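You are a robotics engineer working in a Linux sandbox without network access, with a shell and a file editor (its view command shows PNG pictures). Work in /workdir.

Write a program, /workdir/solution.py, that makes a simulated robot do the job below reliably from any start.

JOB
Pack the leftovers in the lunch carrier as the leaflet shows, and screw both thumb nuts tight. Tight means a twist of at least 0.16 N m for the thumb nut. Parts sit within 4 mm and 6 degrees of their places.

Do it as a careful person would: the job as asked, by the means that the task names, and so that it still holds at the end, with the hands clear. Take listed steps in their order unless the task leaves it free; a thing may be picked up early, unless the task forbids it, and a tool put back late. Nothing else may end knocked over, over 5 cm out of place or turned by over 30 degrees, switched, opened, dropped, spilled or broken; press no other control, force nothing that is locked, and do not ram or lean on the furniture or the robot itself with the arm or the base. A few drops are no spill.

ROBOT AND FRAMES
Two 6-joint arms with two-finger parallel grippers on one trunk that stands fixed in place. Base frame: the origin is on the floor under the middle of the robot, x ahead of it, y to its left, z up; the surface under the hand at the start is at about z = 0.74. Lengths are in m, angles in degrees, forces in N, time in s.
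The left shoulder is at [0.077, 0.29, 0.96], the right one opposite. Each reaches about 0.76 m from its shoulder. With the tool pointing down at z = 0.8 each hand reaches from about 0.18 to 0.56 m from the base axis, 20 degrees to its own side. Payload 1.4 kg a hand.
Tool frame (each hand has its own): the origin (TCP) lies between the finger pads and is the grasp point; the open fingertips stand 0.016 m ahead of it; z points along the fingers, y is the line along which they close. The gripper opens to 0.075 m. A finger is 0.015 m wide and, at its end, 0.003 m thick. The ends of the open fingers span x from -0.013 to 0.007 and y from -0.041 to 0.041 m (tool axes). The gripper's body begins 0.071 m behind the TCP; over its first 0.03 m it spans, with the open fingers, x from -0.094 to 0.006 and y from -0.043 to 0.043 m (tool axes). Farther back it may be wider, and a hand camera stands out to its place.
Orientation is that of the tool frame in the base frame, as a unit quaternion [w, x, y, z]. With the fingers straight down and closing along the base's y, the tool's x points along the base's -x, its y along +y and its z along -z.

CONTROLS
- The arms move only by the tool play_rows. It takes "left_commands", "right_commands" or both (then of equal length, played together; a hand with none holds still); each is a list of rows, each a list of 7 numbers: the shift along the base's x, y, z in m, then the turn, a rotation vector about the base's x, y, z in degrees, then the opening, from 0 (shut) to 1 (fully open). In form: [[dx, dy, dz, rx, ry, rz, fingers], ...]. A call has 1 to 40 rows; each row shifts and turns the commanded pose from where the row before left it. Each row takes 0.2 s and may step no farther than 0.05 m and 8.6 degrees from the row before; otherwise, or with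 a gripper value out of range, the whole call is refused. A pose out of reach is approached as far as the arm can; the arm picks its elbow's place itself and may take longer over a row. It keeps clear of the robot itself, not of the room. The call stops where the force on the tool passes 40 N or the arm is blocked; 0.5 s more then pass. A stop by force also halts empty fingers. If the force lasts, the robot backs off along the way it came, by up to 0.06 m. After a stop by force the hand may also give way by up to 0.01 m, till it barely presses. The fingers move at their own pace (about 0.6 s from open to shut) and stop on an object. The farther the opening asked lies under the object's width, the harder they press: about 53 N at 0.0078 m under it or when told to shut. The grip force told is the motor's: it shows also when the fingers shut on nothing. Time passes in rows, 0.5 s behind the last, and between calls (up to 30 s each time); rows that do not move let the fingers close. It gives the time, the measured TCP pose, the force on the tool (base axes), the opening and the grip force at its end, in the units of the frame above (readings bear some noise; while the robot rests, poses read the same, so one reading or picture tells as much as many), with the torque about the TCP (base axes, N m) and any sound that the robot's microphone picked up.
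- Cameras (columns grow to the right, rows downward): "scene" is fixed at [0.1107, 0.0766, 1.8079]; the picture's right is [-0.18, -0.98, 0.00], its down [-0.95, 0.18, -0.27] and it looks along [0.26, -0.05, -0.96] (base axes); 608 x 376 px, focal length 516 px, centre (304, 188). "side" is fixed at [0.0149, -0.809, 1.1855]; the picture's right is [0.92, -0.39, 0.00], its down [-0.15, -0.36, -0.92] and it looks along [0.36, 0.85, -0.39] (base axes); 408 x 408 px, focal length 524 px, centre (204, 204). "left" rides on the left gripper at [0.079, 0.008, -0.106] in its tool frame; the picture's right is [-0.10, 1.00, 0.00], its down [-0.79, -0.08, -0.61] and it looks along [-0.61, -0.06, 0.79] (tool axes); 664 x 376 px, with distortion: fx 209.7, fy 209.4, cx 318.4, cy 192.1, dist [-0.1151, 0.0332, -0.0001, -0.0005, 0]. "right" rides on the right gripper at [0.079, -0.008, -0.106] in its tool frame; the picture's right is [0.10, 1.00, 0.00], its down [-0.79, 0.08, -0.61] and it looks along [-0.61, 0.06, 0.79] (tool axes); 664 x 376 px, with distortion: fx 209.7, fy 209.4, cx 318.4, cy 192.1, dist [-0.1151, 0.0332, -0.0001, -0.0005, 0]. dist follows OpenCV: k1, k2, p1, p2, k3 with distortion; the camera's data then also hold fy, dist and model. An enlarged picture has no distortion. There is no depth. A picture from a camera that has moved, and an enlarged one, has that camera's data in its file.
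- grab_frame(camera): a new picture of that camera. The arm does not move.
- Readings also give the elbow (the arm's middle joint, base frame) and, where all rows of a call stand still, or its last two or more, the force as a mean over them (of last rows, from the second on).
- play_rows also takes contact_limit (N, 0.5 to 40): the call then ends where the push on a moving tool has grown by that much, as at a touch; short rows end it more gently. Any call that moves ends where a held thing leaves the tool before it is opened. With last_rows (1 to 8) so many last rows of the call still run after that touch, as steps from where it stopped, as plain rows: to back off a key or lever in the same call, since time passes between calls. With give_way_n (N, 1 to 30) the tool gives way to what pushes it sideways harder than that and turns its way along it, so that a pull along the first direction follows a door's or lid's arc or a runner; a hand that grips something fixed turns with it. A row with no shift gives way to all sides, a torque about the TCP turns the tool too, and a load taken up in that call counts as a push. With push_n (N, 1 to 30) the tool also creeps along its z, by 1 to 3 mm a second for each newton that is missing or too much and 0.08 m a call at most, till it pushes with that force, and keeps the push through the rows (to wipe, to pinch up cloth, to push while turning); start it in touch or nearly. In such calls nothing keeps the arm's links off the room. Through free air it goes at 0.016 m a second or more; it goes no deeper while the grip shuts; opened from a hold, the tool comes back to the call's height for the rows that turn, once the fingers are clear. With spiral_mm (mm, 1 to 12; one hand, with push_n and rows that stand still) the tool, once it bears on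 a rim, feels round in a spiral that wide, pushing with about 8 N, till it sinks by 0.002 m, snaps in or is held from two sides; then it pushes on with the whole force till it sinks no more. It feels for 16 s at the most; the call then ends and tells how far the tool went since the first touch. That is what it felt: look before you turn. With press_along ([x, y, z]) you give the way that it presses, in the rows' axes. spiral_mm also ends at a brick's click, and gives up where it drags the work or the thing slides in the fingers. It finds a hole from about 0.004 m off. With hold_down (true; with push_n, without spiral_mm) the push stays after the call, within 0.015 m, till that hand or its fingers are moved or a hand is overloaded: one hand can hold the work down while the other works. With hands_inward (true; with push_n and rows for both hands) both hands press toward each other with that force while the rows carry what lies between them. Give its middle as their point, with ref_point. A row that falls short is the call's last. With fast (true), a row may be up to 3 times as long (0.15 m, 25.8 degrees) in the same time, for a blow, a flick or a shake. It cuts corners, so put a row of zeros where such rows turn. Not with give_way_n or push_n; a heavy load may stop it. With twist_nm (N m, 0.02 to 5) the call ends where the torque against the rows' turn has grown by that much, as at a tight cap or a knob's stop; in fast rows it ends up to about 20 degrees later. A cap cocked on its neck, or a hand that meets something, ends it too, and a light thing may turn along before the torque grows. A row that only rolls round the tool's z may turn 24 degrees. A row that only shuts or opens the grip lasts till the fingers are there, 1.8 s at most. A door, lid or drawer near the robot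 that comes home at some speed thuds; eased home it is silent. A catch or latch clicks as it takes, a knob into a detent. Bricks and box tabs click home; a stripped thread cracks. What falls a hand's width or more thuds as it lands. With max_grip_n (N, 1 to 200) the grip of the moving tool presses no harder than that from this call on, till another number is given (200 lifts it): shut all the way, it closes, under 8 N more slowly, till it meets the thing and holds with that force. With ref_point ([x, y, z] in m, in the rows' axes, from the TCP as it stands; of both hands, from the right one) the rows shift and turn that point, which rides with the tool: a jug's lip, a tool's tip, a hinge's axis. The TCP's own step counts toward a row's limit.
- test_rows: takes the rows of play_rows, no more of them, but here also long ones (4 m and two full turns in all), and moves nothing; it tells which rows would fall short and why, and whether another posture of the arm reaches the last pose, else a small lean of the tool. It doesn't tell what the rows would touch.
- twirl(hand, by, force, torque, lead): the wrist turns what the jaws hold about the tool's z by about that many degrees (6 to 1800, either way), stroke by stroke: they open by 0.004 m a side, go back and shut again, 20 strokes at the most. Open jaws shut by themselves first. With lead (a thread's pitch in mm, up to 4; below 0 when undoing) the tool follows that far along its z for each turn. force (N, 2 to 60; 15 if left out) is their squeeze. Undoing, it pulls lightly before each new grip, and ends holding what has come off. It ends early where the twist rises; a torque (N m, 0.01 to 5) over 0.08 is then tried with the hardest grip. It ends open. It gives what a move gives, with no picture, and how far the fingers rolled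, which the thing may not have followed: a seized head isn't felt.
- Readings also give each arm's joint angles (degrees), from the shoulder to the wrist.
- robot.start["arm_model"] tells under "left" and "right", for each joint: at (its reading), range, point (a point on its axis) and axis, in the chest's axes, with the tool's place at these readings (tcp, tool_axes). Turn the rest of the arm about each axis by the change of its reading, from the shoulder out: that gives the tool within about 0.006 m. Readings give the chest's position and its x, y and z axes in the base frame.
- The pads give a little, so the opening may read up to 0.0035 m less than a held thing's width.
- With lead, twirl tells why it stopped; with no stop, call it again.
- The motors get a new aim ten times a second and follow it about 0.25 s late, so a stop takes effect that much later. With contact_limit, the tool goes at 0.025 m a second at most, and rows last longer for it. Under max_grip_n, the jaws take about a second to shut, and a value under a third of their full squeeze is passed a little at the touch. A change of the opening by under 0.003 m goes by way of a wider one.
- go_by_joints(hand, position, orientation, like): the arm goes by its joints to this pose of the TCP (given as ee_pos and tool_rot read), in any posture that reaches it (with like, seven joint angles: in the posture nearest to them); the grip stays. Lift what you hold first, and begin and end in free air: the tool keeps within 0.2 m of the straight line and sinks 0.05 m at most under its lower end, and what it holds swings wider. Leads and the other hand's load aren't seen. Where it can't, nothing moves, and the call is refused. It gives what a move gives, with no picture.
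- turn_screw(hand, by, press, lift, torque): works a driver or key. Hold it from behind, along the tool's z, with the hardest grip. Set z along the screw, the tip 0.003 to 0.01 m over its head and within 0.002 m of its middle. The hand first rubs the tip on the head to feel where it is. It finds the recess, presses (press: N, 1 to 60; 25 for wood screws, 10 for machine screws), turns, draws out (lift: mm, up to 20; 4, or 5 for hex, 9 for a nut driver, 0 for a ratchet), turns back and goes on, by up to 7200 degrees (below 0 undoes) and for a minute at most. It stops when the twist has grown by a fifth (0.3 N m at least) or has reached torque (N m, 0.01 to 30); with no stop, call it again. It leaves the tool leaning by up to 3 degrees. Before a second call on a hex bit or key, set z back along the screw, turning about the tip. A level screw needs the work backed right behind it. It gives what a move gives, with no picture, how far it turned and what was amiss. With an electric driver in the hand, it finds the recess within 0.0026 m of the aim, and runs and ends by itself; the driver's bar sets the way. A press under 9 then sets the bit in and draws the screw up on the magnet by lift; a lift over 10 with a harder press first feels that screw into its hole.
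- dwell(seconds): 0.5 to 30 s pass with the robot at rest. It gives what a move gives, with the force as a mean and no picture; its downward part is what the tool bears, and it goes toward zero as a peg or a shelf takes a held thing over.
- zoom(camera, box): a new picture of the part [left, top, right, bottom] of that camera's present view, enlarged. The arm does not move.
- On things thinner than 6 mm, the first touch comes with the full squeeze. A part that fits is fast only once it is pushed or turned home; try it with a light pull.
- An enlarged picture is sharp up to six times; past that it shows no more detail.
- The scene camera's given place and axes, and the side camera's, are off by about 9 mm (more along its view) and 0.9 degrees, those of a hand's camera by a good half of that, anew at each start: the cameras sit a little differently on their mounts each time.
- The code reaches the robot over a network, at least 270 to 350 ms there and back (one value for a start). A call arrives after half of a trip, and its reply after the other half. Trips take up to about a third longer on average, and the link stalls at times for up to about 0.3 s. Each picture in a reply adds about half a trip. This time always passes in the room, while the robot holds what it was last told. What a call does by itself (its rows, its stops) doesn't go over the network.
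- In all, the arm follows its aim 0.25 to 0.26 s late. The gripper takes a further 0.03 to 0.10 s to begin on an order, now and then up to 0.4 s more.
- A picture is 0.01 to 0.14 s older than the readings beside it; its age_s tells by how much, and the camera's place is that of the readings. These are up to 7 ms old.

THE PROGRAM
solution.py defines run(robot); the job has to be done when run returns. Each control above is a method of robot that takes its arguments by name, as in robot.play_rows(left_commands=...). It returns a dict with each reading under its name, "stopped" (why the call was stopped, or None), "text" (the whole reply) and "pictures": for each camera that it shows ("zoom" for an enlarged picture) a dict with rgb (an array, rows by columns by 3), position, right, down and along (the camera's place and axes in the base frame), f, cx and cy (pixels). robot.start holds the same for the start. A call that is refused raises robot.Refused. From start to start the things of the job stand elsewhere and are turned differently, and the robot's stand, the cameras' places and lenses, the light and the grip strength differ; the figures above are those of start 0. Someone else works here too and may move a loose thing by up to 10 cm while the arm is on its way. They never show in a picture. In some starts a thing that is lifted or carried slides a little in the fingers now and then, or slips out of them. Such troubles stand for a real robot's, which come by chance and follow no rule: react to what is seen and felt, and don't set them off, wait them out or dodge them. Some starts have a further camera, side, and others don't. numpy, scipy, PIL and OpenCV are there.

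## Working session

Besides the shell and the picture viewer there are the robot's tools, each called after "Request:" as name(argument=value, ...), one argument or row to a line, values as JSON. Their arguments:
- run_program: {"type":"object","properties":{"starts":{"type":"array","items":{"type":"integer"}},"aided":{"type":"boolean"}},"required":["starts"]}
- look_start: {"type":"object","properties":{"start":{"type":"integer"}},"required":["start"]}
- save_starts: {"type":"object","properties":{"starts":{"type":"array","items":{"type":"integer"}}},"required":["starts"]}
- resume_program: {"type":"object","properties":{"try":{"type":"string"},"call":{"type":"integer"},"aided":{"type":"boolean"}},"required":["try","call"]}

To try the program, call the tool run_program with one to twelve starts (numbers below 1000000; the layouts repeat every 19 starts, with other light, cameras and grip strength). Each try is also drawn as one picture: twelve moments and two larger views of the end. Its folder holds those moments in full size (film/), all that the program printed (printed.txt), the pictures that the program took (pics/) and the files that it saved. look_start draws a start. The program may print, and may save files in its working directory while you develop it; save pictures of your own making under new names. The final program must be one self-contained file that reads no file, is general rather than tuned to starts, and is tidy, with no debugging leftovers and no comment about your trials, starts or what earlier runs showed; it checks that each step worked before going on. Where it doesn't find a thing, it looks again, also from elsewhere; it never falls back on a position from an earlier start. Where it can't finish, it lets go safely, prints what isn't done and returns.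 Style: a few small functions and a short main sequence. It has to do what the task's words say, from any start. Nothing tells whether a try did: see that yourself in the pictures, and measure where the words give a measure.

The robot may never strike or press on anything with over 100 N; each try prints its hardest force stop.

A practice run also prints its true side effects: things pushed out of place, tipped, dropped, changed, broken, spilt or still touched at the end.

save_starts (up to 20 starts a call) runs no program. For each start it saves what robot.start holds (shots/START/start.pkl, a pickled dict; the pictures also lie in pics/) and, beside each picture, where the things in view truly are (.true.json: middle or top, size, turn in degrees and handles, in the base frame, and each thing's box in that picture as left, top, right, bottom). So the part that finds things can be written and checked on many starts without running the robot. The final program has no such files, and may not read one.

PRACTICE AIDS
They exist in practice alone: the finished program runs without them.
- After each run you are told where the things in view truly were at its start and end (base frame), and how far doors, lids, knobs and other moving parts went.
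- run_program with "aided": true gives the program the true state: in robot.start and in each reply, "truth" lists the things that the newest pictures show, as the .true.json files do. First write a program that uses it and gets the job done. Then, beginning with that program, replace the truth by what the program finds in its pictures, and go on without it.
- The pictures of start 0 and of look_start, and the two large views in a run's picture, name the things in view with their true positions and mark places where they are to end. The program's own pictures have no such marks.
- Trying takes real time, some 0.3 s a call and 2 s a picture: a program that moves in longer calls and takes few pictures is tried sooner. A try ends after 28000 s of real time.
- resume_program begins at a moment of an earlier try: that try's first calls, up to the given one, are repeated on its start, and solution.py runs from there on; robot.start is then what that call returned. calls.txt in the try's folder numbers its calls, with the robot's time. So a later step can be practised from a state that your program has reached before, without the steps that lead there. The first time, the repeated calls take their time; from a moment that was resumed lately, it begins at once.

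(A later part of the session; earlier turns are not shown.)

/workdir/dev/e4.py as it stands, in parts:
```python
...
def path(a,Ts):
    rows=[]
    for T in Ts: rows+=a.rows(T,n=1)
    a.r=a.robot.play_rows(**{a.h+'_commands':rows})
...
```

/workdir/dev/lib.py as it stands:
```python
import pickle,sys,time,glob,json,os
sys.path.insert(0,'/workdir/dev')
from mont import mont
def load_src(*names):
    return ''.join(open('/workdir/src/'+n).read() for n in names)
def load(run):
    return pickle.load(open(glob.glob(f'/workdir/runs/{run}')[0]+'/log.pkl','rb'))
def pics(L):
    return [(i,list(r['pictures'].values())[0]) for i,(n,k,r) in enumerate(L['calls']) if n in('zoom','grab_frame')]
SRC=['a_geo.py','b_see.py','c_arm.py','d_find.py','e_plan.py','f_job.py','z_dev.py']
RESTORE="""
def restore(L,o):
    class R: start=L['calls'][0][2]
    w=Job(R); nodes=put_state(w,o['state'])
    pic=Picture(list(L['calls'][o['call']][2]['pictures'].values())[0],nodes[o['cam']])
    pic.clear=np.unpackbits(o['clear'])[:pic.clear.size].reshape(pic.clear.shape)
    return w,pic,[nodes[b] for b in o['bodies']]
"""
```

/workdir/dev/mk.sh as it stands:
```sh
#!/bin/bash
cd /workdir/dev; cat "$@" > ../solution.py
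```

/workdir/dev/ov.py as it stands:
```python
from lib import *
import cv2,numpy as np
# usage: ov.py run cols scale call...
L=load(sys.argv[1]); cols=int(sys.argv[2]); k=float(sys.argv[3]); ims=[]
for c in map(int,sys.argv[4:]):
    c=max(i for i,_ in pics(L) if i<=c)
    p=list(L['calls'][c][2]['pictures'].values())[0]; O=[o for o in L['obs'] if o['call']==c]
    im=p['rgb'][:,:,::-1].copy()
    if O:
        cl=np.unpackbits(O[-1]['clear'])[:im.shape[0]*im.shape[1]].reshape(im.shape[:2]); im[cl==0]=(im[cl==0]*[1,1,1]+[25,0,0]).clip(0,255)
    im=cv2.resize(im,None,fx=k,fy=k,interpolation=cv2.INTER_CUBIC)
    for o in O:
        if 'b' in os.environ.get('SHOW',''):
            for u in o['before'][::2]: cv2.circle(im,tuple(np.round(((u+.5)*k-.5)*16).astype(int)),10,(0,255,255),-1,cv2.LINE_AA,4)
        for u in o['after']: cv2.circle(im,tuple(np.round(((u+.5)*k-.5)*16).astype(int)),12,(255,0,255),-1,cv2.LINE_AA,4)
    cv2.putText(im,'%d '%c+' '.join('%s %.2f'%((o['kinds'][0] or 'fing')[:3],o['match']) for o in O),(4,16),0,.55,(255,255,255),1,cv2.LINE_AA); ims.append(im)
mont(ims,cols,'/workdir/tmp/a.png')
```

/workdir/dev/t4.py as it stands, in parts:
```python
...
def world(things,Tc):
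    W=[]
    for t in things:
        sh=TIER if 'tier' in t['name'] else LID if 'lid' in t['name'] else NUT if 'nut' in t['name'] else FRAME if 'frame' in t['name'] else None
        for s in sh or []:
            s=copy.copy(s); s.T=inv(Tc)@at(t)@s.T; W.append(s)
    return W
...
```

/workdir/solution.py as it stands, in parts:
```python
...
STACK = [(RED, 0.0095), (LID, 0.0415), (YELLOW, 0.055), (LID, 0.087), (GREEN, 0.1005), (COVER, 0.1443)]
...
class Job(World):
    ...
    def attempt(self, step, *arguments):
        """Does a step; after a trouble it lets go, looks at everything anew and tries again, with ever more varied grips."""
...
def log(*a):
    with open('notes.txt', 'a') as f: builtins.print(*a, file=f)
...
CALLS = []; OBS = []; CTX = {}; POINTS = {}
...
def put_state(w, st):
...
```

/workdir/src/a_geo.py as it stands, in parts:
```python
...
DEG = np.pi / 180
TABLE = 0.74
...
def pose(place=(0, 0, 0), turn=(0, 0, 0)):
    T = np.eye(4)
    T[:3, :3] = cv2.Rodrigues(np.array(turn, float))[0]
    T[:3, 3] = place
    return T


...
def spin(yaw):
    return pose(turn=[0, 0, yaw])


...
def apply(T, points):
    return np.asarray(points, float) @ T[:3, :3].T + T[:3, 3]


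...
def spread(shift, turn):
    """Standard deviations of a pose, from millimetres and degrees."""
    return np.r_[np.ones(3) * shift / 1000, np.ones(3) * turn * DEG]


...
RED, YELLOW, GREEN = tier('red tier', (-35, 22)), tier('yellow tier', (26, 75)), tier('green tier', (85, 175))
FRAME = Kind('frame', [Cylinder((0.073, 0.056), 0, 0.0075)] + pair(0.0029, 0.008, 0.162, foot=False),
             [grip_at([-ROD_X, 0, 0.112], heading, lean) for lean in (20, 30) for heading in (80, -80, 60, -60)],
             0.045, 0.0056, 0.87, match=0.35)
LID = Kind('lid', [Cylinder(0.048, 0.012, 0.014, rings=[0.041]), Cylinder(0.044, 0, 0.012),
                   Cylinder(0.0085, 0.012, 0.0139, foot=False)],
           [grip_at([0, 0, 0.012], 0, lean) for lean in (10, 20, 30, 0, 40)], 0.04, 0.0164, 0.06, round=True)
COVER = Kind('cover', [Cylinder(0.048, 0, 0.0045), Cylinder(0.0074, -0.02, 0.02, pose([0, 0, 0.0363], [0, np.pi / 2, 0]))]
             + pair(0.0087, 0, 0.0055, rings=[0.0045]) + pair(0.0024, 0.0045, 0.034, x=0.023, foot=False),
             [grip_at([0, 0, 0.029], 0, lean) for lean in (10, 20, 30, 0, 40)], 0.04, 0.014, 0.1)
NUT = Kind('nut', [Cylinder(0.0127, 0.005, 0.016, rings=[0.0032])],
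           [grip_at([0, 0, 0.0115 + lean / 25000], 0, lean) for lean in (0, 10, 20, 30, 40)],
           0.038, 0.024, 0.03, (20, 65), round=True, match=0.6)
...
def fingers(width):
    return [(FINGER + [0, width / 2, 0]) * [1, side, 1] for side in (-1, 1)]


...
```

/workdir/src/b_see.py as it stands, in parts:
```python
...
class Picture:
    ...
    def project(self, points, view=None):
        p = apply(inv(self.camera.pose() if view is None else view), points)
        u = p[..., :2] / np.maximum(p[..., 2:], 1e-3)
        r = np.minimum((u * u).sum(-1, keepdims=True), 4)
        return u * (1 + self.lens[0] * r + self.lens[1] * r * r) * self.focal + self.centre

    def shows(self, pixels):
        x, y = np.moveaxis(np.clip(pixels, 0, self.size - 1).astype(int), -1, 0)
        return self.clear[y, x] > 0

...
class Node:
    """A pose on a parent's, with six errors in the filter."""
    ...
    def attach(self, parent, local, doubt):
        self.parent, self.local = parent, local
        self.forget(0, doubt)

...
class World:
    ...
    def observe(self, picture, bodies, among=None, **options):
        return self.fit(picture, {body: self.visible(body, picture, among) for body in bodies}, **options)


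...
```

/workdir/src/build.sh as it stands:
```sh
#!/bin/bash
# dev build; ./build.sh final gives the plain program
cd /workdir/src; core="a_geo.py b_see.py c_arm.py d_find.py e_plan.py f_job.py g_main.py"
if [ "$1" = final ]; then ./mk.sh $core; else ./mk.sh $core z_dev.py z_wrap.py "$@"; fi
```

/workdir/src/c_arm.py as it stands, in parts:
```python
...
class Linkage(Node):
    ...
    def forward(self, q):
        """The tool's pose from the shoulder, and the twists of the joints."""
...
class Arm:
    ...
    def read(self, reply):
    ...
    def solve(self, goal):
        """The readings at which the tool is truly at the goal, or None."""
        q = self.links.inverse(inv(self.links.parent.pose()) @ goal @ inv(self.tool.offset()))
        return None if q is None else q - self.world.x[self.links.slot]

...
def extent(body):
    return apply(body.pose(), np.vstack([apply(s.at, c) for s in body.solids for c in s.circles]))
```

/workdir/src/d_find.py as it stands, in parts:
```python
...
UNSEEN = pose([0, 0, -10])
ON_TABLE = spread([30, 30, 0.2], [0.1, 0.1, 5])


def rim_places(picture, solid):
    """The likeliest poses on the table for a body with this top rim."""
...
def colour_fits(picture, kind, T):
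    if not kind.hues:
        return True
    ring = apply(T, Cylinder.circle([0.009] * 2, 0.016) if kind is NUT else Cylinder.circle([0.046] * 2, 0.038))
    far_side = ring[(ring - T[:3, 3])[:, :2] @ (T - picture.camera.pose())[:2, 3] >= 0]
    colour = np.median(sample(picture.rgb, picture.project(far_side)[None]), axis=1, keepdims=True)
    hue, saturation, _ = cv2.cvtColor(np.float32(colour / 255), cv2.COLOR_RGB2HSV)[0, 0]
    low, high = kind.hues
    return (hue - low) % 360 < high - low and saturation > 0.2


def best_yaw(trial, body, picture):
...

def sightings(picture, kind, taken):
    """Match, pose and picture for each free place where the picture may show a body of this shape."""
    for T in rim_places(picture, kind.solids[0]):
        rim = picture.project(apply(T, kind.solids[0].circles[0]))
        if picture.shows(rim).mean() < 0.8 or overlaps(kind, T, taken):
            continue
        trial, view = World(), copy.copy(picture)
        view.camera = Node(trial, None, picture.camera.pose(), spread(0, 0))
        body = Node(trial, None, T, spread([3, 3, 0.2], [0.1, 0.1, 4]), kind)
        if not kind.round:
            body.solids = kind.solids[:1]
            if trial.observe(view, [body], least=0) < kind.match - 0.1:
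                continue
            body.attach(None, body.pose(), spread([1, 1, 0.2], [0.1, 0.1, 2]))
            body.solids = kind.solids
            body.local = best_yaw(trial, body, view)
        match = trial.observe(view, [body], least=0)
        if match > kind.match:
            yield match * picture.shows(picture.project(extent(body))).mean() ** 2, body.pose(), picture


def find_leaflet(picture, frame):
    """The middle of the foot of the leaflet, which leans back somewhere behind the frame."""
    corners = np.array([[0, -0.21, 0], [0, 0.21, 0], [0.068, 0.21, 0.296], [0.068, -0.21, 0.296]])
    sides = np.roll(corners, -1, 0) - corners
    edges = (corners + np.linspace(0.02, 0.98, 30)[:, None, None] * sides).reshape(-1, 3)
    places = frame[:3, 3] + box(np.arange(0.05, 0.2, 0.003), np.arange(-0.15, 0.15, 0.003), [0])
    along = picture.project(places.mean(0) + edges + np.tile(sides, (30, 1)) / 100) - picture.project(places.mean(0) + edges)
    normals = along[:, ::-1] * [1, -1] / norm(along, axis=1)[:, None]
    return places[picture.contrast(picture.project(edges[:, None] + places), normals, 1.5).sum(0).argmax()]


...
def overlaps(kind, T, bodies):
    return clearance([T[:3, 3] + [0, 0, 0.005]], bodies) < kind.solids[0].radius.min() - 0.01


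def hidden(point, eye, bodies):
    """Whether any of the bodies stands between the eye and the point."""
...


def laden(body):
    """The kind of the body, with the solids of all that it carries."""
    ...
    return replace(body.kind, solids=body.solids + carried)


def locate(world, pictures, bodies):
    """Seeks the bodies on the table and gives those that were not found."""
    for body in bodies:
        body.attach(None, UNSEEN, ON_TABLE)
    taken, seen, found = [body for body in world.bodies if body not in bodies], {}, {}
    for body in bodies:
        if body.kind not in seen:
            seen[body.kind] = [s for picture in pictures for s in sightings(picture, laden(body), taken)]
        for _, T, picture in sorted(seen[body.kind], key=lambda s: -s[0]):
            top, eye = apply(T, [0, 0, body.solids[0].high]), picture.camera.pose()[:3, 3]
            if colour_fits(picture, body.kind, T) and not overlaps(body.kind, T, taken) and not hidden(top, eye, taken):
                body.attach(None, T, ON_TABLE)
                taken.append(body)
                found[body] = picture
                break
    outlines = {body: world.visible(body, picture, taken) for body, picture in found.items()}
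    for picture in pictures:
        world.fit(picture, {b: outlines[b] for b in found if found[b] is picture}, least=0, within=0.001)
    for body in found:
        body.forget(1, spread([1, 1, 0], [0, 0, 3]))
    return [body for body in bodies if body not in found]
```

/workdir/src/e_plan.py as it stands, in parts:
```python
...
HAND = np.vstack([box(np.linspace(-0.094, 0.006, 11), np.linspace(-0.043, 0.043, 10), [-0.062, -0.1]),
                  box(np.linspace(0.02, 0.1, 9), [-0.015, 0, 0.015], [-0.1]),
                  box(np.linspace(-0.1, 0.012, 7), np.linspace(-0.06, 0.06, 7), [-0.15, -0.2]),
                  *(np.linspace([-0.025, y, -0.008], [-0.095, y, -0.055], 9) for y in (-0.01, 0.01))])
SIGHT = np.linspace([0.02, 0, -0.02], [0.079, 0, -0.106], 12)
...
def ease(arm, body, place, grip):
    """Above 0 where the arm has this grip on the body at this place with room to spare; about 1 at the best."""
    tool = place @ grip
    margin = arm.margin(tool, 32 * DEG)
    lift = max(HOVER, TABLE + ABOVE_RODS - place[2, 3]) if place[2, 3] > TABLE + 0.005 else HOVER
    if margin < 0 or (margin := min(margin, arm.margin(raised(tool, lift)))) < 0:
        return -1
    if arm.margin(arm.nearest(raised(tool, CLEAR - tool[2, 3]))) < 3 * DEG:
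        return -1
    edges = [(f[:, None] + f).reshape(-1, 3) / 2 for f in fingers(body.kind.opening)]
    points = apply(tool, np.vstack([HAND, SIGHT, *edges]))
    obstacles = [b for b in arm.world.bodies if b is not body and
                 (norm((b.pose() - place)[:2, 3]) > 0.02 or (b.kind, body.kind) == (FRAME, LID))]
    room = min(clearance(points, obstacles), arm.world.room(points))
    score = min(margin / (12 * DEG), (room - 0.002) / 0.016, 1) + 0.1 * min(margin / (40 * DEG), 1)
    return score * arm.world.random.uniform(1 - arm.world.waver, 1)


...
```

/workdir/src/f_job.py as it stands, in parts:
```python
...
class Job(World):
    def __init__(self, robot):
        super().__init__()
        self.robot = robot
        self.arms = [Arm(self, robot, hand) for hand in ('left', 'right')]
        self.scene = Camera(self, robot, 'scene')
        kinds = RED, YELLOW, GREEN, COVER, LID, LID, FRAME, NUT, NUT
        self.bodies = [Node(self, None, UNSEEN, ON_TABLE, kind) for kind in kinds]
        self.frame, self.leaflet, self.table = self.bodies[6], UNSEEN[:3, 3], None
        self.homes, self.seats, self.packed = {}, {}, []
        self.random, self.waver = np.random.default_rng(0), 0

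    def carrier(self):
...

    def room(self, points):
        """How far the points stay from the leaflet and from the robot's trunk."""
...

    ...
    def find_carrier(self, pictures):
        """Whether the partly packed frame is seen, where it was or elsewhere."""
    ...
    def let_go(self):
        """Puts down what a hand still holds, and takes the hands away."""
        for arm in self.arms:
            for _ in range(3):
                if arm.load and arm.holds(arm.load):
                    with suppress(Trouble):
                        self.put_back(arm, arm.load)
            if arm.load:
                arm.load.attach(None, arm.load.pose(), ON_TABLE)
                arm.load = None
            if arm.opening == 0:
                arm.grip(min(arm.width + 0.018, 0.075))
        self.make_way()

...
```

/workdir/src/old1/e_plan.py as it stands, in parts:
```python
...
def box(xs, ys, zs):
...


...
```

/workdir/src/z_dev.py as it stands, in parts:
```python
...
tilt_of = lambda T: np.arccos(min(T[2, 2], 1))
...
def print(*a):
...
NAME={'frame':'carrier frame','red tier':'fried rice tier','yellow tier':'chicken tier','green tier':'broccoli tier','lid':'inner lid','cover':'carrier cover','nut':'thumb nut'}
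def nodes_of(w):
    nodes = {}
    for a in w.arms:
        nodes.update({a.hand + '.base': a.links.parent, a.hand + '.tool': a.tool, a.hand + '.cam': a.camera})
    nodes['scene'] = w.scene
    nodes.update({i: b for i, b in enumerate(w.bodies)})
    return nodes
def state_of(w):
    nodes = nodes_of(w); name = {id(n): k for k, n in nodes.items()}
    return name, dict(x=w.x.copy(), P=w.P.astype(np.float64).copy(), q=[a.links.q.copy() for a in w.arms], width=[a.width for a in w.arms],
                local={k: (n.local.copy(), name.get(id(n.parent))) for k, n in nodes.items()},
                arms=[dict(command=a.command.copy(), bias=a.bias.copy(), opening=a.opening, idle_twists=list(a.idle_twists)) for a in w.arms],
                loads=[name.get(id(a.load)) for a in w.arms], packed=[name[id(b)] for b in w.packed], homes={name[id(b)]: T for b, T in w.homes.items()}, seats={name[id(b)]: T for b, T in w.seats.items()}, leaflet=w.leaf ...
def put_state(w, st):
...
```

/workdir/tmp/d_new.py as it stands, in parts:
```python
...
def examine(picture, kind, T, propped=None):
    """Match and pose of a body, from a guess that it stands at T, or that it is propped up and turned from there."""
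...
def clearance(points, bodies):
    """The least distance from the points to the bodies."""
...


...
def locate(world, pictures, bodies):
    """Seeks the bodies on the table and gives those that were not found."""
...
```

View /workdir/runs/025_start66/film.png

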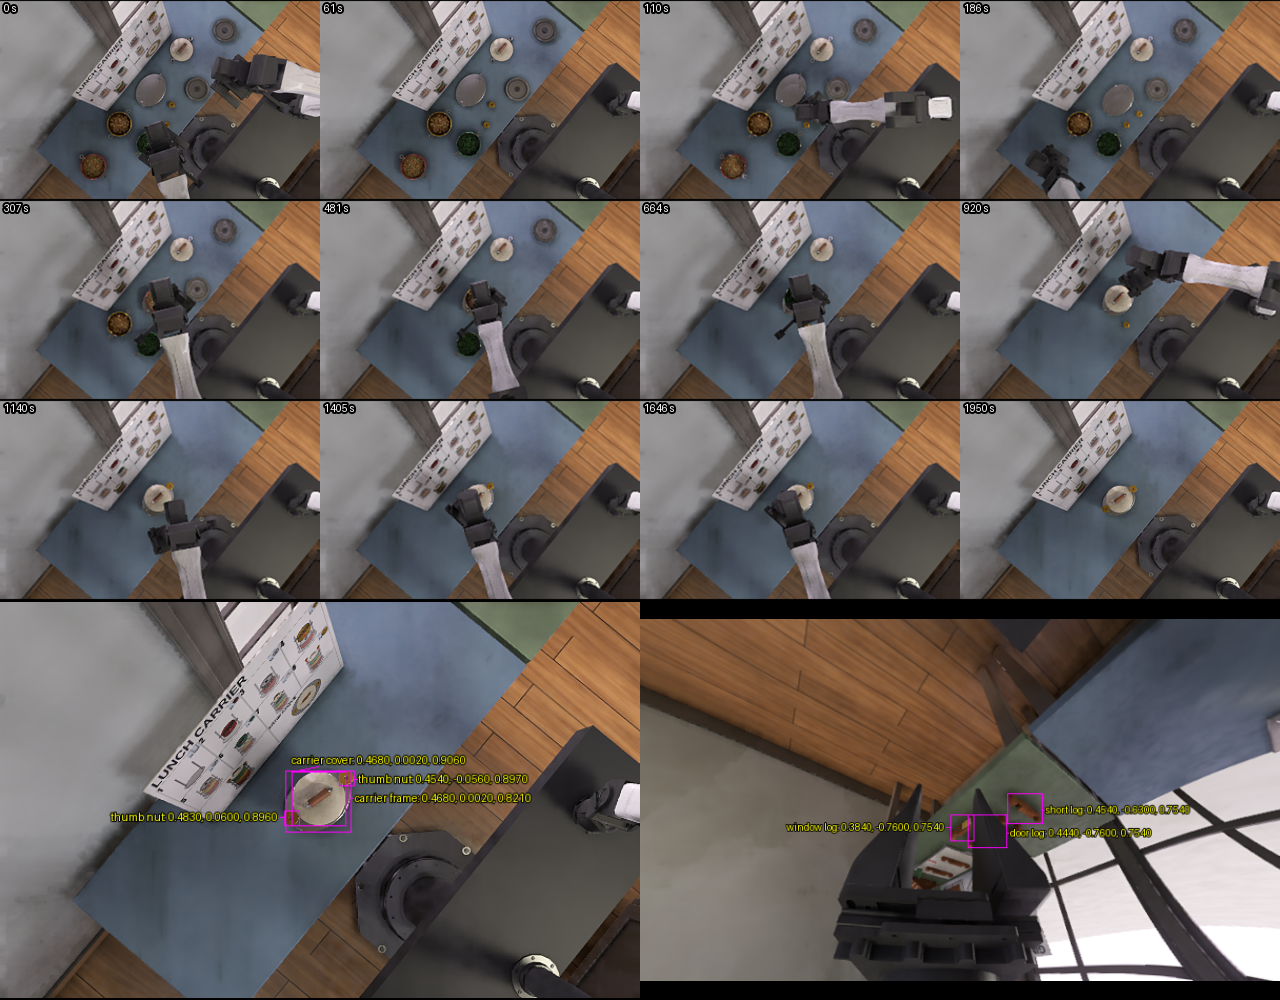

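```bash
cd /workdir/dev; cat > t43.py <<'E'
from lib import *
exec(load_src(*SRC)); exec(RESTORE)
np.set_printoptions(precision=3,suppress=True)
L=load('025_start66'); C=L['calls']
print(C[0][2]['arm_model']['left'])
for c in (358,372,388,400):
    o=[o for o in L['obs'] if o['call']<=c][-1]
    w,_,_=restore(L,o); a=w.arms[0]; w.x=o['x']; a.read(C[c][2]); T=a.tool.pose()
    print(c,'tool',T[:3,3],'x',T[:3,0],'z',T[:3,2],'q',a.links.q/DEG,'elbow',C[c][2]['left_elbow'],'F',C[c][2]['left_wrist_force'],'frame',w.frame.pose()[:3,3])
    J=a.links.forward(a.links.q)
    for b in w.carrier():
        if b.kind in (COVER,NUT,FRAME):
            p=apply(inv(T),extent(b)); i=np.argsort(norm(p[:,:2],axis=1))[0]
            print('    ',b,'nearest to axis in tool frame',p[i], 'clear %.3f'%clearance(apply(T,HAND),[b]))
    print('    pivots in tool', apply(inv(a.links.tool),a.links.pivots)[3:])
E
python t43.py; python ov.py 025_start66 2 0.9 357 387
```

```text
-1 {'at': [31.39, 16.35, 0.0, 84.73, 78.43, 89.27, 31.29], 'range': [[-148.0, 173.0], [-88.0, 118.0], [0.0, 0.0], [2.0, 175.0], [-88.0, 88.0], [2.0, 178.0], [-118.0, 118.0]], 'point': [[0.06, 0.3, -0.0409], [0.0771, 0.2896, 0.0], [0.0771, 0.2896, 0.0], [0.1405, 0.2508, 0.2533], [0.3556, 0.1196, 0.2651], [0.3899, 0.0987, 0.1914], [0.3562, 0.1188, 0.1558]], 'axis': [[0.0, 0.0, -1.0], [0.5209, 0.8536, 0.0], [0.0, 0.0, 0.0], [0.5209, 0.8536, 0.0], [0.5209, 0.8536, 0.0], [0.8536, -0.5209, 0.0084], [-0.0006, 0.0152, 0.9999]], 'slides': [False, False, False, False, False, False, False], 'tcp': [0.3122, 0.1169, 0.0248], 'tool_axes': [[-1.0, 0.0019, -0.0006], [0.0019, 0.9999, -0.0152], [0.0006, -0.0152, -0.9999]]}
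-1 358 tool [0.393 0.053 0.775] x [ 0.487  0.802 -0.346] z [-0.136 -0.321 -0.937] q [ 34.415  39.582  98.616  36.983  69.    -88.801] elbow [0.2146, 0.1926, 1.1655] F [-2.8, 3.2, 4.2] frame [0.475 0.004 0.74 ]
-1      frame nearest to axis in tool frame [0.006 0.036 0.029] clear 0.020
-1      cover nearest to axis in tool frame [-0.023  0.055 -0.105] clear 0.010
-1      nut nearest to axis in tool frame [-0.086  0.119 -0.096] clear 0.073
-1     pivots in tool [[-0.044 -0.001 -0.24 ]
 [-0.078 -0.021 -0.166]
 [-0.044 -0.    -0.131]]
-1 372 tool [0.391 0.058 0.774] x [ 0.479  0.807 -0.346] z [-0.149 -0.313 -0.938] q [ 34.006  39.606  98.733  37.974  68.924 -89.026] elbow [0.2139, 0.1947, 1.1641] F [-4.6, 3.3, 2.7] frame [0.476 0.001 0.74 ]
-1      frame nearest to axis in tool frame [0.005 0.042 0.028] clear 0.023
-1      cover nearest to axis in tool frame [-0.025  0.061 -0.106] clear 0.014
-1      nut nearest to axis in tool frame [-0.091  0.123 -0.097] clear 0.075
-1     pivots in tool [[-0.044 -0.001 -0.24 ]
 [-0.078 -0.021 -0.166]
 [-0.044 -0.    -0.131]]
-1 388 tool [0.388 0.061 0.764] x [ 0.43   0.754 -0.496] z [-0.244 -0.432 -0.868] q [ 29.96   42.052  98.346  38.672  59.272 -92.789] elbow [0.2313, 0.203, 1.1557] F [0.5, 0.5, 0.4] frame [0.476 0.002 0.74 ]
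-1      frame nearest to axis in tool frame [0.008 0.046 0.015] clear 0.018
-1      cover nearest to axis in tool frame [-0.019  0.07  -0.127] clear 0.015
-1      nut nearest to axis in tool frame [-0.113  0.123 -0.091] clear 0.082
-1     pivots in tool [[-0.044 -0.001 -0.24 ]
 [-0.078 -0.021 -0.166]
 [-0.044 -0.    -0.131]]
-1 400 tool [0.382 0.053 0.762] x [-0.47  -0.813 -0.344] z [ 0.169  0.299 -0.939] q [ 39.713  43.701  94.624  44.81  108.647  97.151] elbow [0.2146, 0.1736, 1.1488] F [1.0, -1.2, 0.7] frame [0.476 0.002 0.74 ]
-1      frame nearest to axis in tool frame [-0.005 -0.048  0.025] clear 0.034
-1      cover nearest to axis in tool frame [-0.028 -0.062 -0.12 ] clear 0.020
-1      nut nearest to axis in tool frame [-0.001 -0.121 -0.147] clear 0.061
-1     pivots in tool [[-0.044 -0.001 -0.24 ]
 [-0.078 -0.021 -0.166]
 [-0.044 -0.    -0.131]]
```

```bash
cd /workdir/dev; cat > t44.py <<'E'
from lib import *
exec(load_src(*SRC)); exec(RESTORE)
np.set_printoptions(precision=3,suppress=True,linewidth=200)
L=load('025_start66'); C=L['calls']
for c in (356,358,372,386,388,400):
    o=[o for o in L['obs'] if o['call']<=c][-1]
    w,_,_=restore(L,o); a=w.arms[0]; w.x=o['x']; a.read(C[c][2]); T=a.tool.pose()
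    q7=a.links.q[5]
    W=T@pose([-0.044,0,0])@spin(q7)
    print(c,[ '%.0f:%.3f'%(s*1000,clearance(apply(W,[[-s,0,-0.166]]),w.carrier())) for s in (0,0.02,0.04,0.06,0.08,0.1)], C[c][2]['left_wrist_force'],C[c][2]['left_ft_torque'])
    pts=np.vstack([extent(b) for b in w.carrier()]); p=apply(inv(W),pts); p=p[(p[:,2]<-0.09)&(np.abs(p[:,1])<0.04)]
    if len(p): print(p[np.argsort(-p[:,0])][:3], p[np.argsort(p[:,2])][:2])
E
python t44.py; python - <<'E'
import sys; sys.path.insert(0,'/workdir/dev')
from lib import *
import cv2, numpy as np
ims=[cv2.imread('/workdir/start0/pics/000_side.png')]
ims=[cv2.resize(i,None,fx=2.5,fy=2.5,interpolation=cv2.INTER_CUBIC) for i in ims]
cv2.imwrite('/workdir/tmp/b.png',ims[0])
E
```

```text
-1 356 ['0:0.089', '20:0.077', '40:0.059', '60:0.043', '80:0.032', '100:0.028'] [0.1, -0.9, 0.6] [0.04, 0.0, 0.02]
-1 [[-0.057  0.007 -0.092]
 [-0.057  0.005 -0.096]
 [-0.057  0.003 -0.091]] [[-0.096  0.008 -0.139]
 [-0.098  0.009 -0.139]]
-1 358 ['0:0.081', '20:0.069', '40:0.054', '60:0.038', '80:0.026', '100:0.024'] [-2.8, 3.2, 4.2] [-0.02, 0.01, -0.04]
-1 [[-0.052  0.007 -0.1  ]
 [-0.053  0.011 -0.101]
 [-0.053  0.004 -0.098]] [[-0.094  0.01  -0.145]
 [-0.092  0.009 -0.145]]
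-1 372 ['0:0.083', '20:0.071', '40:0.057', '60:0.040', '80:0.026', '100:0.021'] [-4.6, 3.3, 2.7] [0.0, -0.04, -0.02]
-1 [[-0.057  0.002 -0.099]
 [-0.057 -0.002 -0.098]
 [-0.057  0.    -0.104]] [[-0.098  0.004 -0.145]
 [-0.099  0.005 -0.145]]
-1 386 ['0:0.089', '20:0.072', '40:0.058', '60:0.047', '80:0.044', '100:0.043'] [-2.2, 1.1, 0.3] [-0.08, 0.0, 0.01]
-1 [[-0.058 -0.015 -0.09 ]
 [-0.058 -0.011 -0.092]
 [-0.059 -0.008 -0.094]] [[-0.096 -0.026 -0.131]
 [-0.098 -0.025 -0.131]]
-1 388 ['0:0.081', '20:0.062', '40:0.045', '60:0.031', '80:0.026', '100:0.032'] [0.5, 0.5, 0.4] [-0.01, -0.03, 0.03]
-1 [[-0.056 -0.029 -0.103]
 [-0.057 -0.027 -0.099]
 [-0.057 -0.026 -0.105]] [[-0.096 -0.033 -0.147]
 [-0.098 -0.032 -0.147]]
-1 400 ['0:0.075', '20:0.060', '40:0.048', '60:0.042', '80:0.030', '100:0.015'] [1.0, -1.2, 0.7] [0.02, 0.03, 0.03]
-1 [[-0.057  0.015 -0.116]
 [-0.058  0.018 -0.115]
 [-0.058  0.011 -0.118]] [[-0.14  -0.035 -0.162]
 [-0.137 -0.035 -0.162]]
```

View /workdir/tmp/b.png

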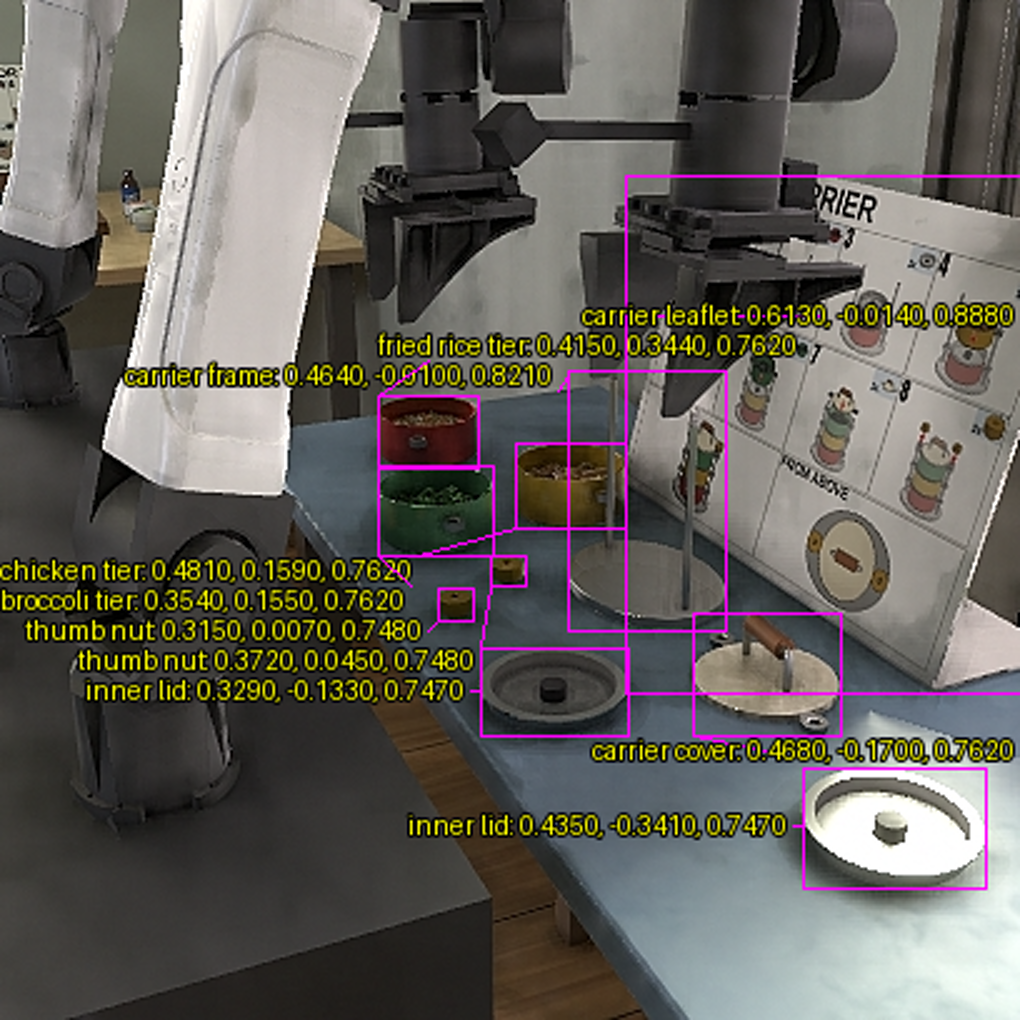

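```bash
cd /workdir/src; python - <<'E'
def sub(f,a,b):
    s=open(f).read(); assert s.count(a)==1,(f,a,s.count(a)); open(f,'w').write(s.replace(a,b))
s=open('d_find.py').read()
old=s[s.index('def sightings('):s.index('def find_leaflet(')]
new='''def examine(picture, kind, T, tilt=None):
    """Match and pose of a body that seems to stand at T; with a tilt, of one that is propped up by another."""
    trial, view = World(), copy.copy(picture)
    view.camera = Node(trial, None, picture.camera.pose(), spread(0, 0))
    body = Node(trial, None, T, spread([3, 3, 0.2], [0.1, 0.1, 4]), kind)
    if tilt is not None:
        top = apply(T, [0, 0, kind.solids[0].high])
        ray = view.camera.pose()[:3, 3] - top
        sight = pose(top, np.cross([0, 0, 1], ray / norm(ray)))
        body.attach(Node(trial, None, sight @ pose([0, 0, 0.03], tilt), spread([2, 2, 15], [9, 9, 0])), inv(sight) @ T, spread(0, 0))
    if not kind.round:
        body.solids = kind.solids[:1]
        if trial.observe(view, [body], least=0) < kind.match - 0.1:
            return 0, T
        body.attach(None, body.pose(), spread([1, 1, 0.2], [0.1, 0.1, 2]) if tilt is None else spread(1, 2))
        body.solids = kind.solids
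        body.local = best_yaw(trial, body, view)
    return trial.observe(view, [body], least=0) - 0.03 * (tilt is not None), body.pose()


def sightings(picture, kind, taken, fallen):
    """Match, pose and picture for each free place where the picture may show a body of this kind."""
    for guess in rim_places(picture, kind.solids[0]):
        rim = picture.project(apply(guess, kind.solids[0].circles[0]))
        if picture.shows(rim).mean() > 0.8 and not overlaps(kind, guess, taken):
            match, T = max((examine(picture, kind, guess, tilt) for tilt in [None] + TILTS * fallen), key=lambda s: s[0])
            if match > kind.match and colour_fits(picture, kind, T):
                outline = np.vstack([apply(T @ s.at, c) for s in kind.solids for c in s.circles])
                yield match * picture.shows(picture.project(outline)).mean() ** 2, T, picture


'''
sub('d_find.py',old,new)
sub('d_find.py',"ON_TABLE = spread([30, 30, 0.2], [0.1, 0.1, 5])\n","ON_TABLE, PROPPED = spread([30, 30, 0.2], [0.1, 0.1, 5]), spread([30, 30, 10], 5)\nTILTS = [np.zeros(3)] + [0.45 * np.array([np.cos(a), np.sin(a), 0]) for a in np.arange(6) * np.pi / 3]\n")
sub('d_find.py','''    for body in bodies:
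        if body.kind not in seen:
            seen[body.kind] = [s for picture in pictures for s in sightings(picture, laden(body), taken)]
''','''    for body in sorted(bodies, key=lambda b: b not in world.fallen):
        if body.kind not in seen:
            seen[body.kind] = [s for p in pictures for s in sightings(p, laden(body), taken, body in world.fallen)]
''')
sub('d_find.py','''            if colour_fits(picture, body.kind, T) and not overlaps(body.kind, T, taken) and not hidden(top, eye, taken):
                body.attach(None, T, ON_TABLE)
''','''            if not overlaps(body.kind, T, taken) and not hidden(top, eye, taken):
                body.attach(None, T, ON_TABLE if abs(T[2, 3] - TABLE) < 0.002 and T[2, 2] > 0.999 else PROPPED)
''')
sub('f_job.py',"self.homes, self.seats, self.packed = {}, {}, []","self.homes, self.seats, self.packed, self.fallen = {}, {}, [], []")
sub('f_job.py','''                arm.load.attach(None, arm.load.pose(), ON_TABLE)
''','''                arm.load.attach(None, arm.load.pose(), ON_TABLE)
                self.fallen.append(arm.load)
''')
sub('e_plan.py',"SIGHT = ","WRIST_MOTOR = box([-0.06, -0.087], [-0.02, 0, 0.02], [-0.14, -0.166])\nSIGHT = ")
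sub('e_plan.py','''    points = apply(tool, np.vstack([HAND, SIGHT, *edges]))
''','''    motor = apply(pose([-0.044, 0, 0], [0, 0, arm.solve(tool)[5]]), WRIST_MOTOR)
    points = apply(tool, np.vstack([HAND, motor, SIGHT, *edges]))
''')
sub('z_dev.py',"leaflet=w.leaflet, table=w.table)","leaflet=w.leaflet, table=w.table, fallen=[name[id(b)] for b in w.fallen])")
sub('z_dev.py',"    return nodes\ndef checkpoint","    w.fallen = [nodes[k] for k in st.get('fallen', [])]\n    return nodes\ndef checkpoint")
E
cd ../dev; cat > t45.py <<'E'
from lib import *
exec(load_src(*SRC)); exec(RESTORE)
for k in (RED,LID,COVER,NUT,FRAME):
    print(k.name,[ '%.0f/%.0f'%(1000*apply(g,HAND)[:,2].min(),1000*apply(g,np.vstack(fingers(k.opening)))[:,2].min()) for g in k.grips])
E
python t45.py; cat plan.py | head -60; cat ../src/x8.py | head -30
```

```text
-1 red tier ['60/28', '60/28', '63/27', '63/27', '57/29', '57/29', '55/27', '55/27']
-1 lid ['33/5', '36/4', '39/3', '29/6', '31/3']
-1 cover ['50/22', '53/21', '56/20', '46/24', '48/20']
-1 nut ['28/6', '33/5', '36/5', '39/4', '32/4']
-1 frame ['136/104', '136/104', '136/104', '136/104', '139/103', '139/103', '139/103', '139/103']
from lib import *
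exec(load_src(*SRC))
# planning-only dry run over the layouts; MOVE=1 jitters the yaws and moves one thing
rng=np.random.default_rng(int(os.environ.get('SEED',0)))
def one(s):
    st=pickle.load(open(f'/workdir/shots/{s}/start.pkl','rb'))
    class R: start=st
    w=Job(R); t={}
    for f in glob.glob(f'/workdir/shots/{s}/pics/*.true.json'):
        d=json.load(open(f)); d=d if isinstance(d,list) else d.get('things',d)
        for x in d: t[(x['name'],tuple(x['centre']))]=x
    t=list(t.values())
    for b in w.bodies:
        x=next(x for x in t if x['name']==NAME[b.kind.name]); t.remove(x)
        b.attach(None,pose([*x['centre'][:2],TABLE],[0,0,x['yaw']*DEG]),ON_TABLE)
    pts=np.vstack([extent(b) for b in w.bodies])[:,:2]; w.leaflet=np.array([*next(x for x in t if 'leaf' in x['name'])['centre'][:2],TABLE])-[.0575,0,0]; w.table=pts.min(0),pts.max(0)
    out=['%2d c%d'%(s,comfort(w.arms,w.frame.pose())/DEG)]
    if os.environ.get('MOVE'):
        b=w.bodies[rng.integers(9)]
        for _ in range(200):
            a=rng.uniform(0,7); T=pose(rng.uniform(.04,.1)*np.array([np.cos(a),np.sin(a),0]))@b.pose()@spin(rng.normal()*8*DEG)
            if gap(b.kind,T,[o for o in w.bodies if o is not b])>.005 and (T[:2,3]>w.table[0]+b.solids[0].radius[0]-.02).all() and w.room(T[None,:3,3])>b.solids[0].radius[0]: b.local=T; out.append('MOVED %s %s'%(b,np.round(T[:2,3],2))); break
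    if os.environ.get('PUT'): i,x,y=map(float,os.environ['PUT'].split()); w.bodies[int(i)].local[:2,3]=x,y
    lean=lambda g:round(np.degrees(np.arccos(-g[2,2])))
    def shift(body,places):
        ways=ways_to_take(w.arms,body)
        for place in itertools.islice(places,25):
            if plan:=choose(ways,body,place,0.05):
                out.append('[%s>%.2f,%.2f %s%d]'%(str(body)[:3],*place[:2,3],plan[0].hand[0],lean(plan[1]))); body.local=place@plan[2]; return True
        out.append('(no room)'); return False
    w.shift=shift
    try:
        w.fetch_frame()
        for kind,seat in [(k,pose([0,0,z])) for k,z in [(RED, 0.0095), (LID, 0.0415), (YELLOW, 0.055), (LID, 0.087), (GREEN, 0.1005), (COVER, 0.1443)]]+[(NUT,pose([x,0,.155])) for x in(-.06,.06)]:
            b=w.next_part(kind,seat); plan=w.plan(b,seat)
            if not plan: raise Trouble('no plan '+str(b))
            arm,g,turn=plan; out.append('%s:%s%d/%d,%d'%(str(b)[:1],arm.hand[0],lean(g),10*ease(arm,b,b.pose(),g),10*ease(arm,b,w.frame.pose()@seat@turn,g)))
            b.attach(w.frame,seat,ON_TABLE); w.packed.append(b)
        for n in w.packed[-2:]:
            arm,gs=choose_stroke(w.arms,n); T=n.pose()@gs[0]
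            out.append('S:%s%d h%d/%.1f'%(arm.hand[0],lean(gs[0]),np.arctan2(-T[0,1],T[1,1])/DEG,min(ease(arm,n,n.pose(),g) for g in gs)))
    except Trouble as e: out.append('!! %s'%e)
    return ' '.join(out)
if __name__=='__main__':
    for s in map(int,sys.argv[1:]): t0=time.time(); builtins.print(one(s),'%ds'%(time.time()-t0),flush=True)

def turn(job, number, strokes, share=1):
    """dev: whole strokes, below 0 undoing"""
    nut = job.packed[-2:][number]
    arm, grips = choose_stroke(job.arms, nut)
    grips = grips[:int(24 * share) + 1][::2]
    if strokes < 0: grips = grips[::-1]
    log('turn', number, strokes, arm.hand)
    job.approach(arm, nut, grips[0], ON_ROD)
    for _ in range(abs(strokes)):
        free = arm.swing([raised(nut.pose() @ g, -0.001) for g in grips], 0, rest=6, max_grip_n=35, twist_nm=0.36)
        tell('fwd ', arm, nut)
        nut.local = raised(nut.local, -np.sign(strokes) * 0.00025 * share)
        reached = min(range(1, len(grips)), key=lambda i: norm(nut.pose() @ grips[i] - arm.tool.pose()))
        arm.swing([nut.pose() @ g for g in grips[reached::-1]], NUT.opening)
        arm.learn(0.5 * (arm.reach(nut.pose() @ grips[0]) - arm.links.q))
    arm.move(arm.nearest(raised(arm.tool.pose(), HOVER)), 0.08)


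def crawl(job, number, goal_yaw_steps):
    """dev: on by the given steps with the hardest grip, regripping when the range is used up"""
    nut = job.packed[-2:][number]
    arm, grips = choose_stroke(job.arms, nut)
    log('crawl', number, arm.hand)
    job.approach(arm, nut, grips[0], ON_ROD)
    at = lambda a: raised(nut.pose(), -0.001) @ spin(-a * DEG) @ grips[0]
    a = 0; arm.grip(0, 200); step = goal_yaw_steps; high = 0
    for k in range(40):
        if a + step > 92:
            arm.swing([at(x) for x in np.linspace(a, 0, 13)], NUT.opening); a = 0; arm.grip(0, 200)
```

```bash
cd /workdir/src; python - <<'E'
def sub(f,a,b):
    s=open(f).read(); assert s.count(a)==1,(f,a,s.count(a)); open(f,'w').write(s.replace(a,b))
sub('e_plan.py',"room = min(clearance(points, obstacles), arm.world.room(points))","room = min(clearance(points, obstacles), arm.world.room(points), apply(tool, HAND)[:, 2].min() - TABLE)")
E
cd ../dev; cat > t46.py <<'E'
# survey with every loose body in turn flagged as fallen
from lib import *
exec(load_src(*SRC)); exec(RESTORE)
for run in sys.argv[1:]:
    L=load(run); C=L['calls']
    firsts=[i for i in range(len(C)-2) if all(C[i+k][0]=='zoom' and C[i+k][1].get('camera')=='scene' for k in range(3))][1:3]
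    for c in firsts:
        o=[o for o in L['obs'] if o['call']>=c and o['cam']=='scene'][0]
        w,_,_=restore(L,o); t0=time.time()
        pics=[Picture(C[c+k][2]['pictures']['zoom'],w.scene) for k in range(3)]
        loose=[b for b in w.bodies if not b.parent]
        if len(w.carrier())>1 and w.find_carrier(pics): loose.remove(w.frame)
        w.fallen=[b for b in loose if b.kind is not FRAME]
        if os.environ.get('ONE'): w.fallen=[w.bodies[int(os.environ['ONE'])]]
        missing=locate(w,pics,loose); truth=[t for k in range(3) for t in C[c+k][2]['truth']]
        errs=['%s %d z%d t%d'%(str(b)[:3],round(1000*min(norm(b.pose()[:2,3]-t['centre'][:2]) for t in truth if t['name']==NAME[str(b)])),round(1000*(b.pose()[2,3]-TABLE)),tilt_of(b.pose())/DEG) for b in w.bodies if b not in missing and not b.parent]
        builtins.print(run,c,'packed',len(w.carrier())-1,'missing',[str(b) for b in missing],errs,'%ds'%(time.time()-t0),flush=True)
E
(ONE=1 python t46.py 025_start68; python t46.py 025_start66 023_start28 023_start29 024_start50 > ../tmp/o1.txt &  python plan.py $(seq 0 18) > ../tmp/o2.txt; wait; cat ../tmp/o1.txt ../tmp/o2.txt)
```

```text
025_start68 151 packed 2 missing ['green tier', 'nut', 'nut'] ['yel 1 z35 t1', 'cov 4 z0 t0', 'lid 4 z0 t0', 'fra 4 z1 t0'] 15s
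025_start68 185 packed 2 missing ['green tier', 'nut', 'nut'] ['yel 1 z40 t1', 'cov 5 z0 t0', 'lid 5 z0 t0', 'fra 4 z0 t0'] 14s
Still running in the background as job /tmp/bash_jobs.1000/dd873ed97176 (pid 8731).
```

```bash
kill -- -$(cat /tmp/bash_jobs.1000/dd873ed97176/pid); cat /workdir/tmp/o2.txt /workdir/tmp/o1.txt; cd /workdir/src; sed -i 's/0.016) if kind is NUT else Cylinder/0.016) if kind.round else Cylinder/' d_find.py; grep -n "kind.round else Cyl" d_find.py
```

```text
 0 c33 r:l20/11,10 l:r30/11,8 y:l20/9,10 l:r30/11,10 g:l20/11,10 c:r30/11,10 n:l40/11,8 n:r20/11,8 S:l30 h0/0.6 S:r30 h90/0.6 36s
 1 c33 r:l30/10,10 l:r30/11,8 y:l30/11,10 l:r30/11,10 g:l30/10,10 c:r30/10,10 n:l20/11,8 n:r20/11,8 S:l30 h-1/0.6 S:r30 h89/0.6 37s
 2 c27 r:l20/10,10 l:l30/11,8 y:l20/10,10 l:r30/11,10 g:l20/10,10 c:r40/11,10 n:l20/11,8 n:l30/11,6 S:l30 h0/0.6 S:r30 h91/0.6 37s
 3 c-180 [lid>0.39,-0.24 r10] [fra>0.44,0.00 l20] r:l20/11,10 l:r30/11,8 y:l20/10,10 l:r30/11,10 g:l20/10,10 c:r30/10,10 n:l30/10,8 n:l30/11,6 S:l30 h-14/0.6 S:r30 h105/0.6 43s
 4 c33 r:l20/11,10 l:r30/11,8 y:l20/9,10 l:r30/11,10 g:l20/10,10 c:r30/10,10 n:l40/4,8 n:r20/11,8 S:l30 h0/0.6 S:r30 h90/0.6 34s
 5 c33 r:l20/11,10 l:r30/11,8 y:l20/8,10 l:r30/11,10 g:l20/10,10 c:r30/10,10 n:l20/11,8 n:r20/11,8 S:l30 h0/0.6 S:r30 h90/0.6 38s
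 6 c18 [nut>0.37,-0.05 r0] [fra>0.47,0.00 l20] r:l20/10,10 l:r30/11,8 y:l20/10,10 l:r30/11,10 g:l20/11,10 c:r40/10,10 n:l20/11,8 n:r20/11,8 S:l30 h0/0.6 S:r30 h90/0.6 46s
 7 c1 [fra>0.48,0.01 l20] r:l20/11,10 l:l30/10,8 y:l20/10,10 l:r30/11,10 g:l20/11,10 c:r40/10,10 n:l20/11,8 n:r30/11,8 S:l30 h0/0.6 S:r30 h90/0.6 40s
 8 c33 r:l20/11,10 l:r30/11,8 y:l20/11,10 l:r30/11,10 g:l20/10,10 c:r30/10,10 n:l20/11,8 n:r20/11,8 S:l30 h0/0.6 S:r30 h90/0.6 34s
 9 c9 [nut>0.37,-0.01 r0] [fra>0.48,0.00 l20] r:l30/11,10 l:l30/11,8 y:l30/11,10 l:r30/11,10 g:l30/10,10 c:r40/10,10 n:l20/9,8 n:r20/9,8 S:l30 h0/0.6 S:r30 h90/0.6 46s
10 c35 r:l20/11,10 l:l30/11,8 y:l20/11,10 l:r30/11,10 g:l20/10,10 c:r30/10,10 n:l20/11,8 n:l30/11,5 S:l30 h0/0.6 S:r30 h91/0.6 31s
11 c-180 [nut>0.40,0.04 l10] [fra>0.50,0.00 l20] r:l30/11,10 l:l30/11,8 y:l30/6,10 l:r30/11,10 g:l30/10,10 c:r40/10,10 n:l30/11,8 n:r30/10,8 S:l30 h0/0.6 S:r30 h90/0.6 51s
12 c-180 [fra>0.40,0.04 l20] r:l20/10,10 l:l20/11,8 y:l20/10,10 l:r30/11,10 g:l20/10,10 c:r30/11,10 n:l10/11,8 n:r40/9,8 S:l30 h0/0.6 S:r30 h105/0.6 41s
13 c30 [red>0.38,-0.08 l10] r:r20/11,10 l:l30/10,8 y:l30/11,10 l:r30/11,10 g:r20/10,10 c:r30/10,10 n:l20/11,8 n:r20/11,8 S:l30 h-4/0.6 S:r30 h85/0.6 33s
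025_start66 70 packed 0 missing ['nut', 'nut'] ['red 4 z0 t0', 'yel 4 z0 t0', 'gre 2 z0 t0', 'cov 3 z0 t0', 'lid 3 z0 t0', 'lid 3 z0 t0', 'fra 2 z0 t0'] 73s
025_start66 363 packed 7 missing ['nut'] ['fra 3 z0 t0'] 3s
023_start28 100 packed 1 missing ['nut', 'nut'] ['yel 1 z0 t0', 'gre 1 z0 t0', 'cov 2 z0 t0', 'lid 2 z0 t0', 'lid 3 z0 t0', 'fra 3 z1 t0'] 43s
023_start29 179 packed 5 missing ['nut', 'nut'] ['cov 6 z0 t0', 'fra 5 z0 t0'] 15s
023_start29 407 packed 8 missing [] ['fra 7 z0 t0'] 0s
024_start50 170 packed 4 missing ['nut', 'nut'] ['gre 7 z0 t0', 'cov 5 z0 t0', 'fra 4 z2 t0'] 29s
024_start50 283 packed 7 missing ['nut'] ['fra 3 z2 t0'] 3s
32:    ring = apply(T, Cylinder.circle([0.009] * 2, 0.016) if kind.round else Cylinder.circle([0.046] * 2, 0.038))
```

```bash
cd /workdir/src; tail -3 ../runs/025_start68/calls.txt; cat mk.sh; cat x7.py | head -12; cat > x9.py <<'E'

def resumed_at(robot, run, call):
    L = pickle.load(open(f'/workdir/runs/{run}/log.pkl', 'rb'))
    now = robot.start; robot.start = L['calls'][0][2]; w = Job(robot); robot.start = now
    CALLS[0] = L['calls'][0]
    put_state(w, [o for o in L['obs'] if o['call'] <= call][-1]['state'])
    for a in w.arms:
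        a.read(now); a.command = a.links.q; a.load = None; a.opening = 0.018
    return w

def _run(robot):
    job = resumed_at(robot, '025_start68', 151 if robot.start['time_s'] < 500 else 331)
    job.fallen = [job.bodies[1]]
    job.attempt(job.survey)
    for b in job.bodies: log(b, np.round(b.pose()[:3, 3], 3), round(tilt_of(b.pose()) / DEG))
    for kind, height in STACK[2:5]:
        job.attempt(job.pack, kind, pose([0, 0, height]))
E
./build.sh x9.py; tail -3 ../solution.py
```

```text
364 949.0 s zoom
365 951.4 s play_rows
366 957.8 s play_rows
#!/bin/bash
cd /workdir/src; cat "$@" > ../solution.py; python3 -c "import ast;ast.parse(open('/workdir/solution.py').read())"

def turn(job, number, strokes, share=1):
    """dev: whole strokes, below 0 undoing"""
    nut = job.packed[-2:][number]
    arm, grips = choose_stroke(job.arms, nut)
    grips = grips[:int(24 * share) + 1][::2]
    if strokes < 0: grips = grips[::-1]
    log('turn', number, strokes, arm.hand)
    job.approach(arm, nut, grips[0], ON_ROD)
    for _ in range(abs(strokes)):
        free = arm.swing([raised(nut.pose() @ g, -0.001) for g in grips], 0, rest=6, max_grip_n=35, twist_nm=0.36)
        tell('fwd ', arm, nut)
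    for b in job.bodies: log(b, np.round(b.pose()[:3, 3], 3), round(tilt_of(b.pose()) / DEG))
    for kind, height in STACK[2:5]:
        job.attempt(job.pack, kind, pose([0, 0, height]))
```

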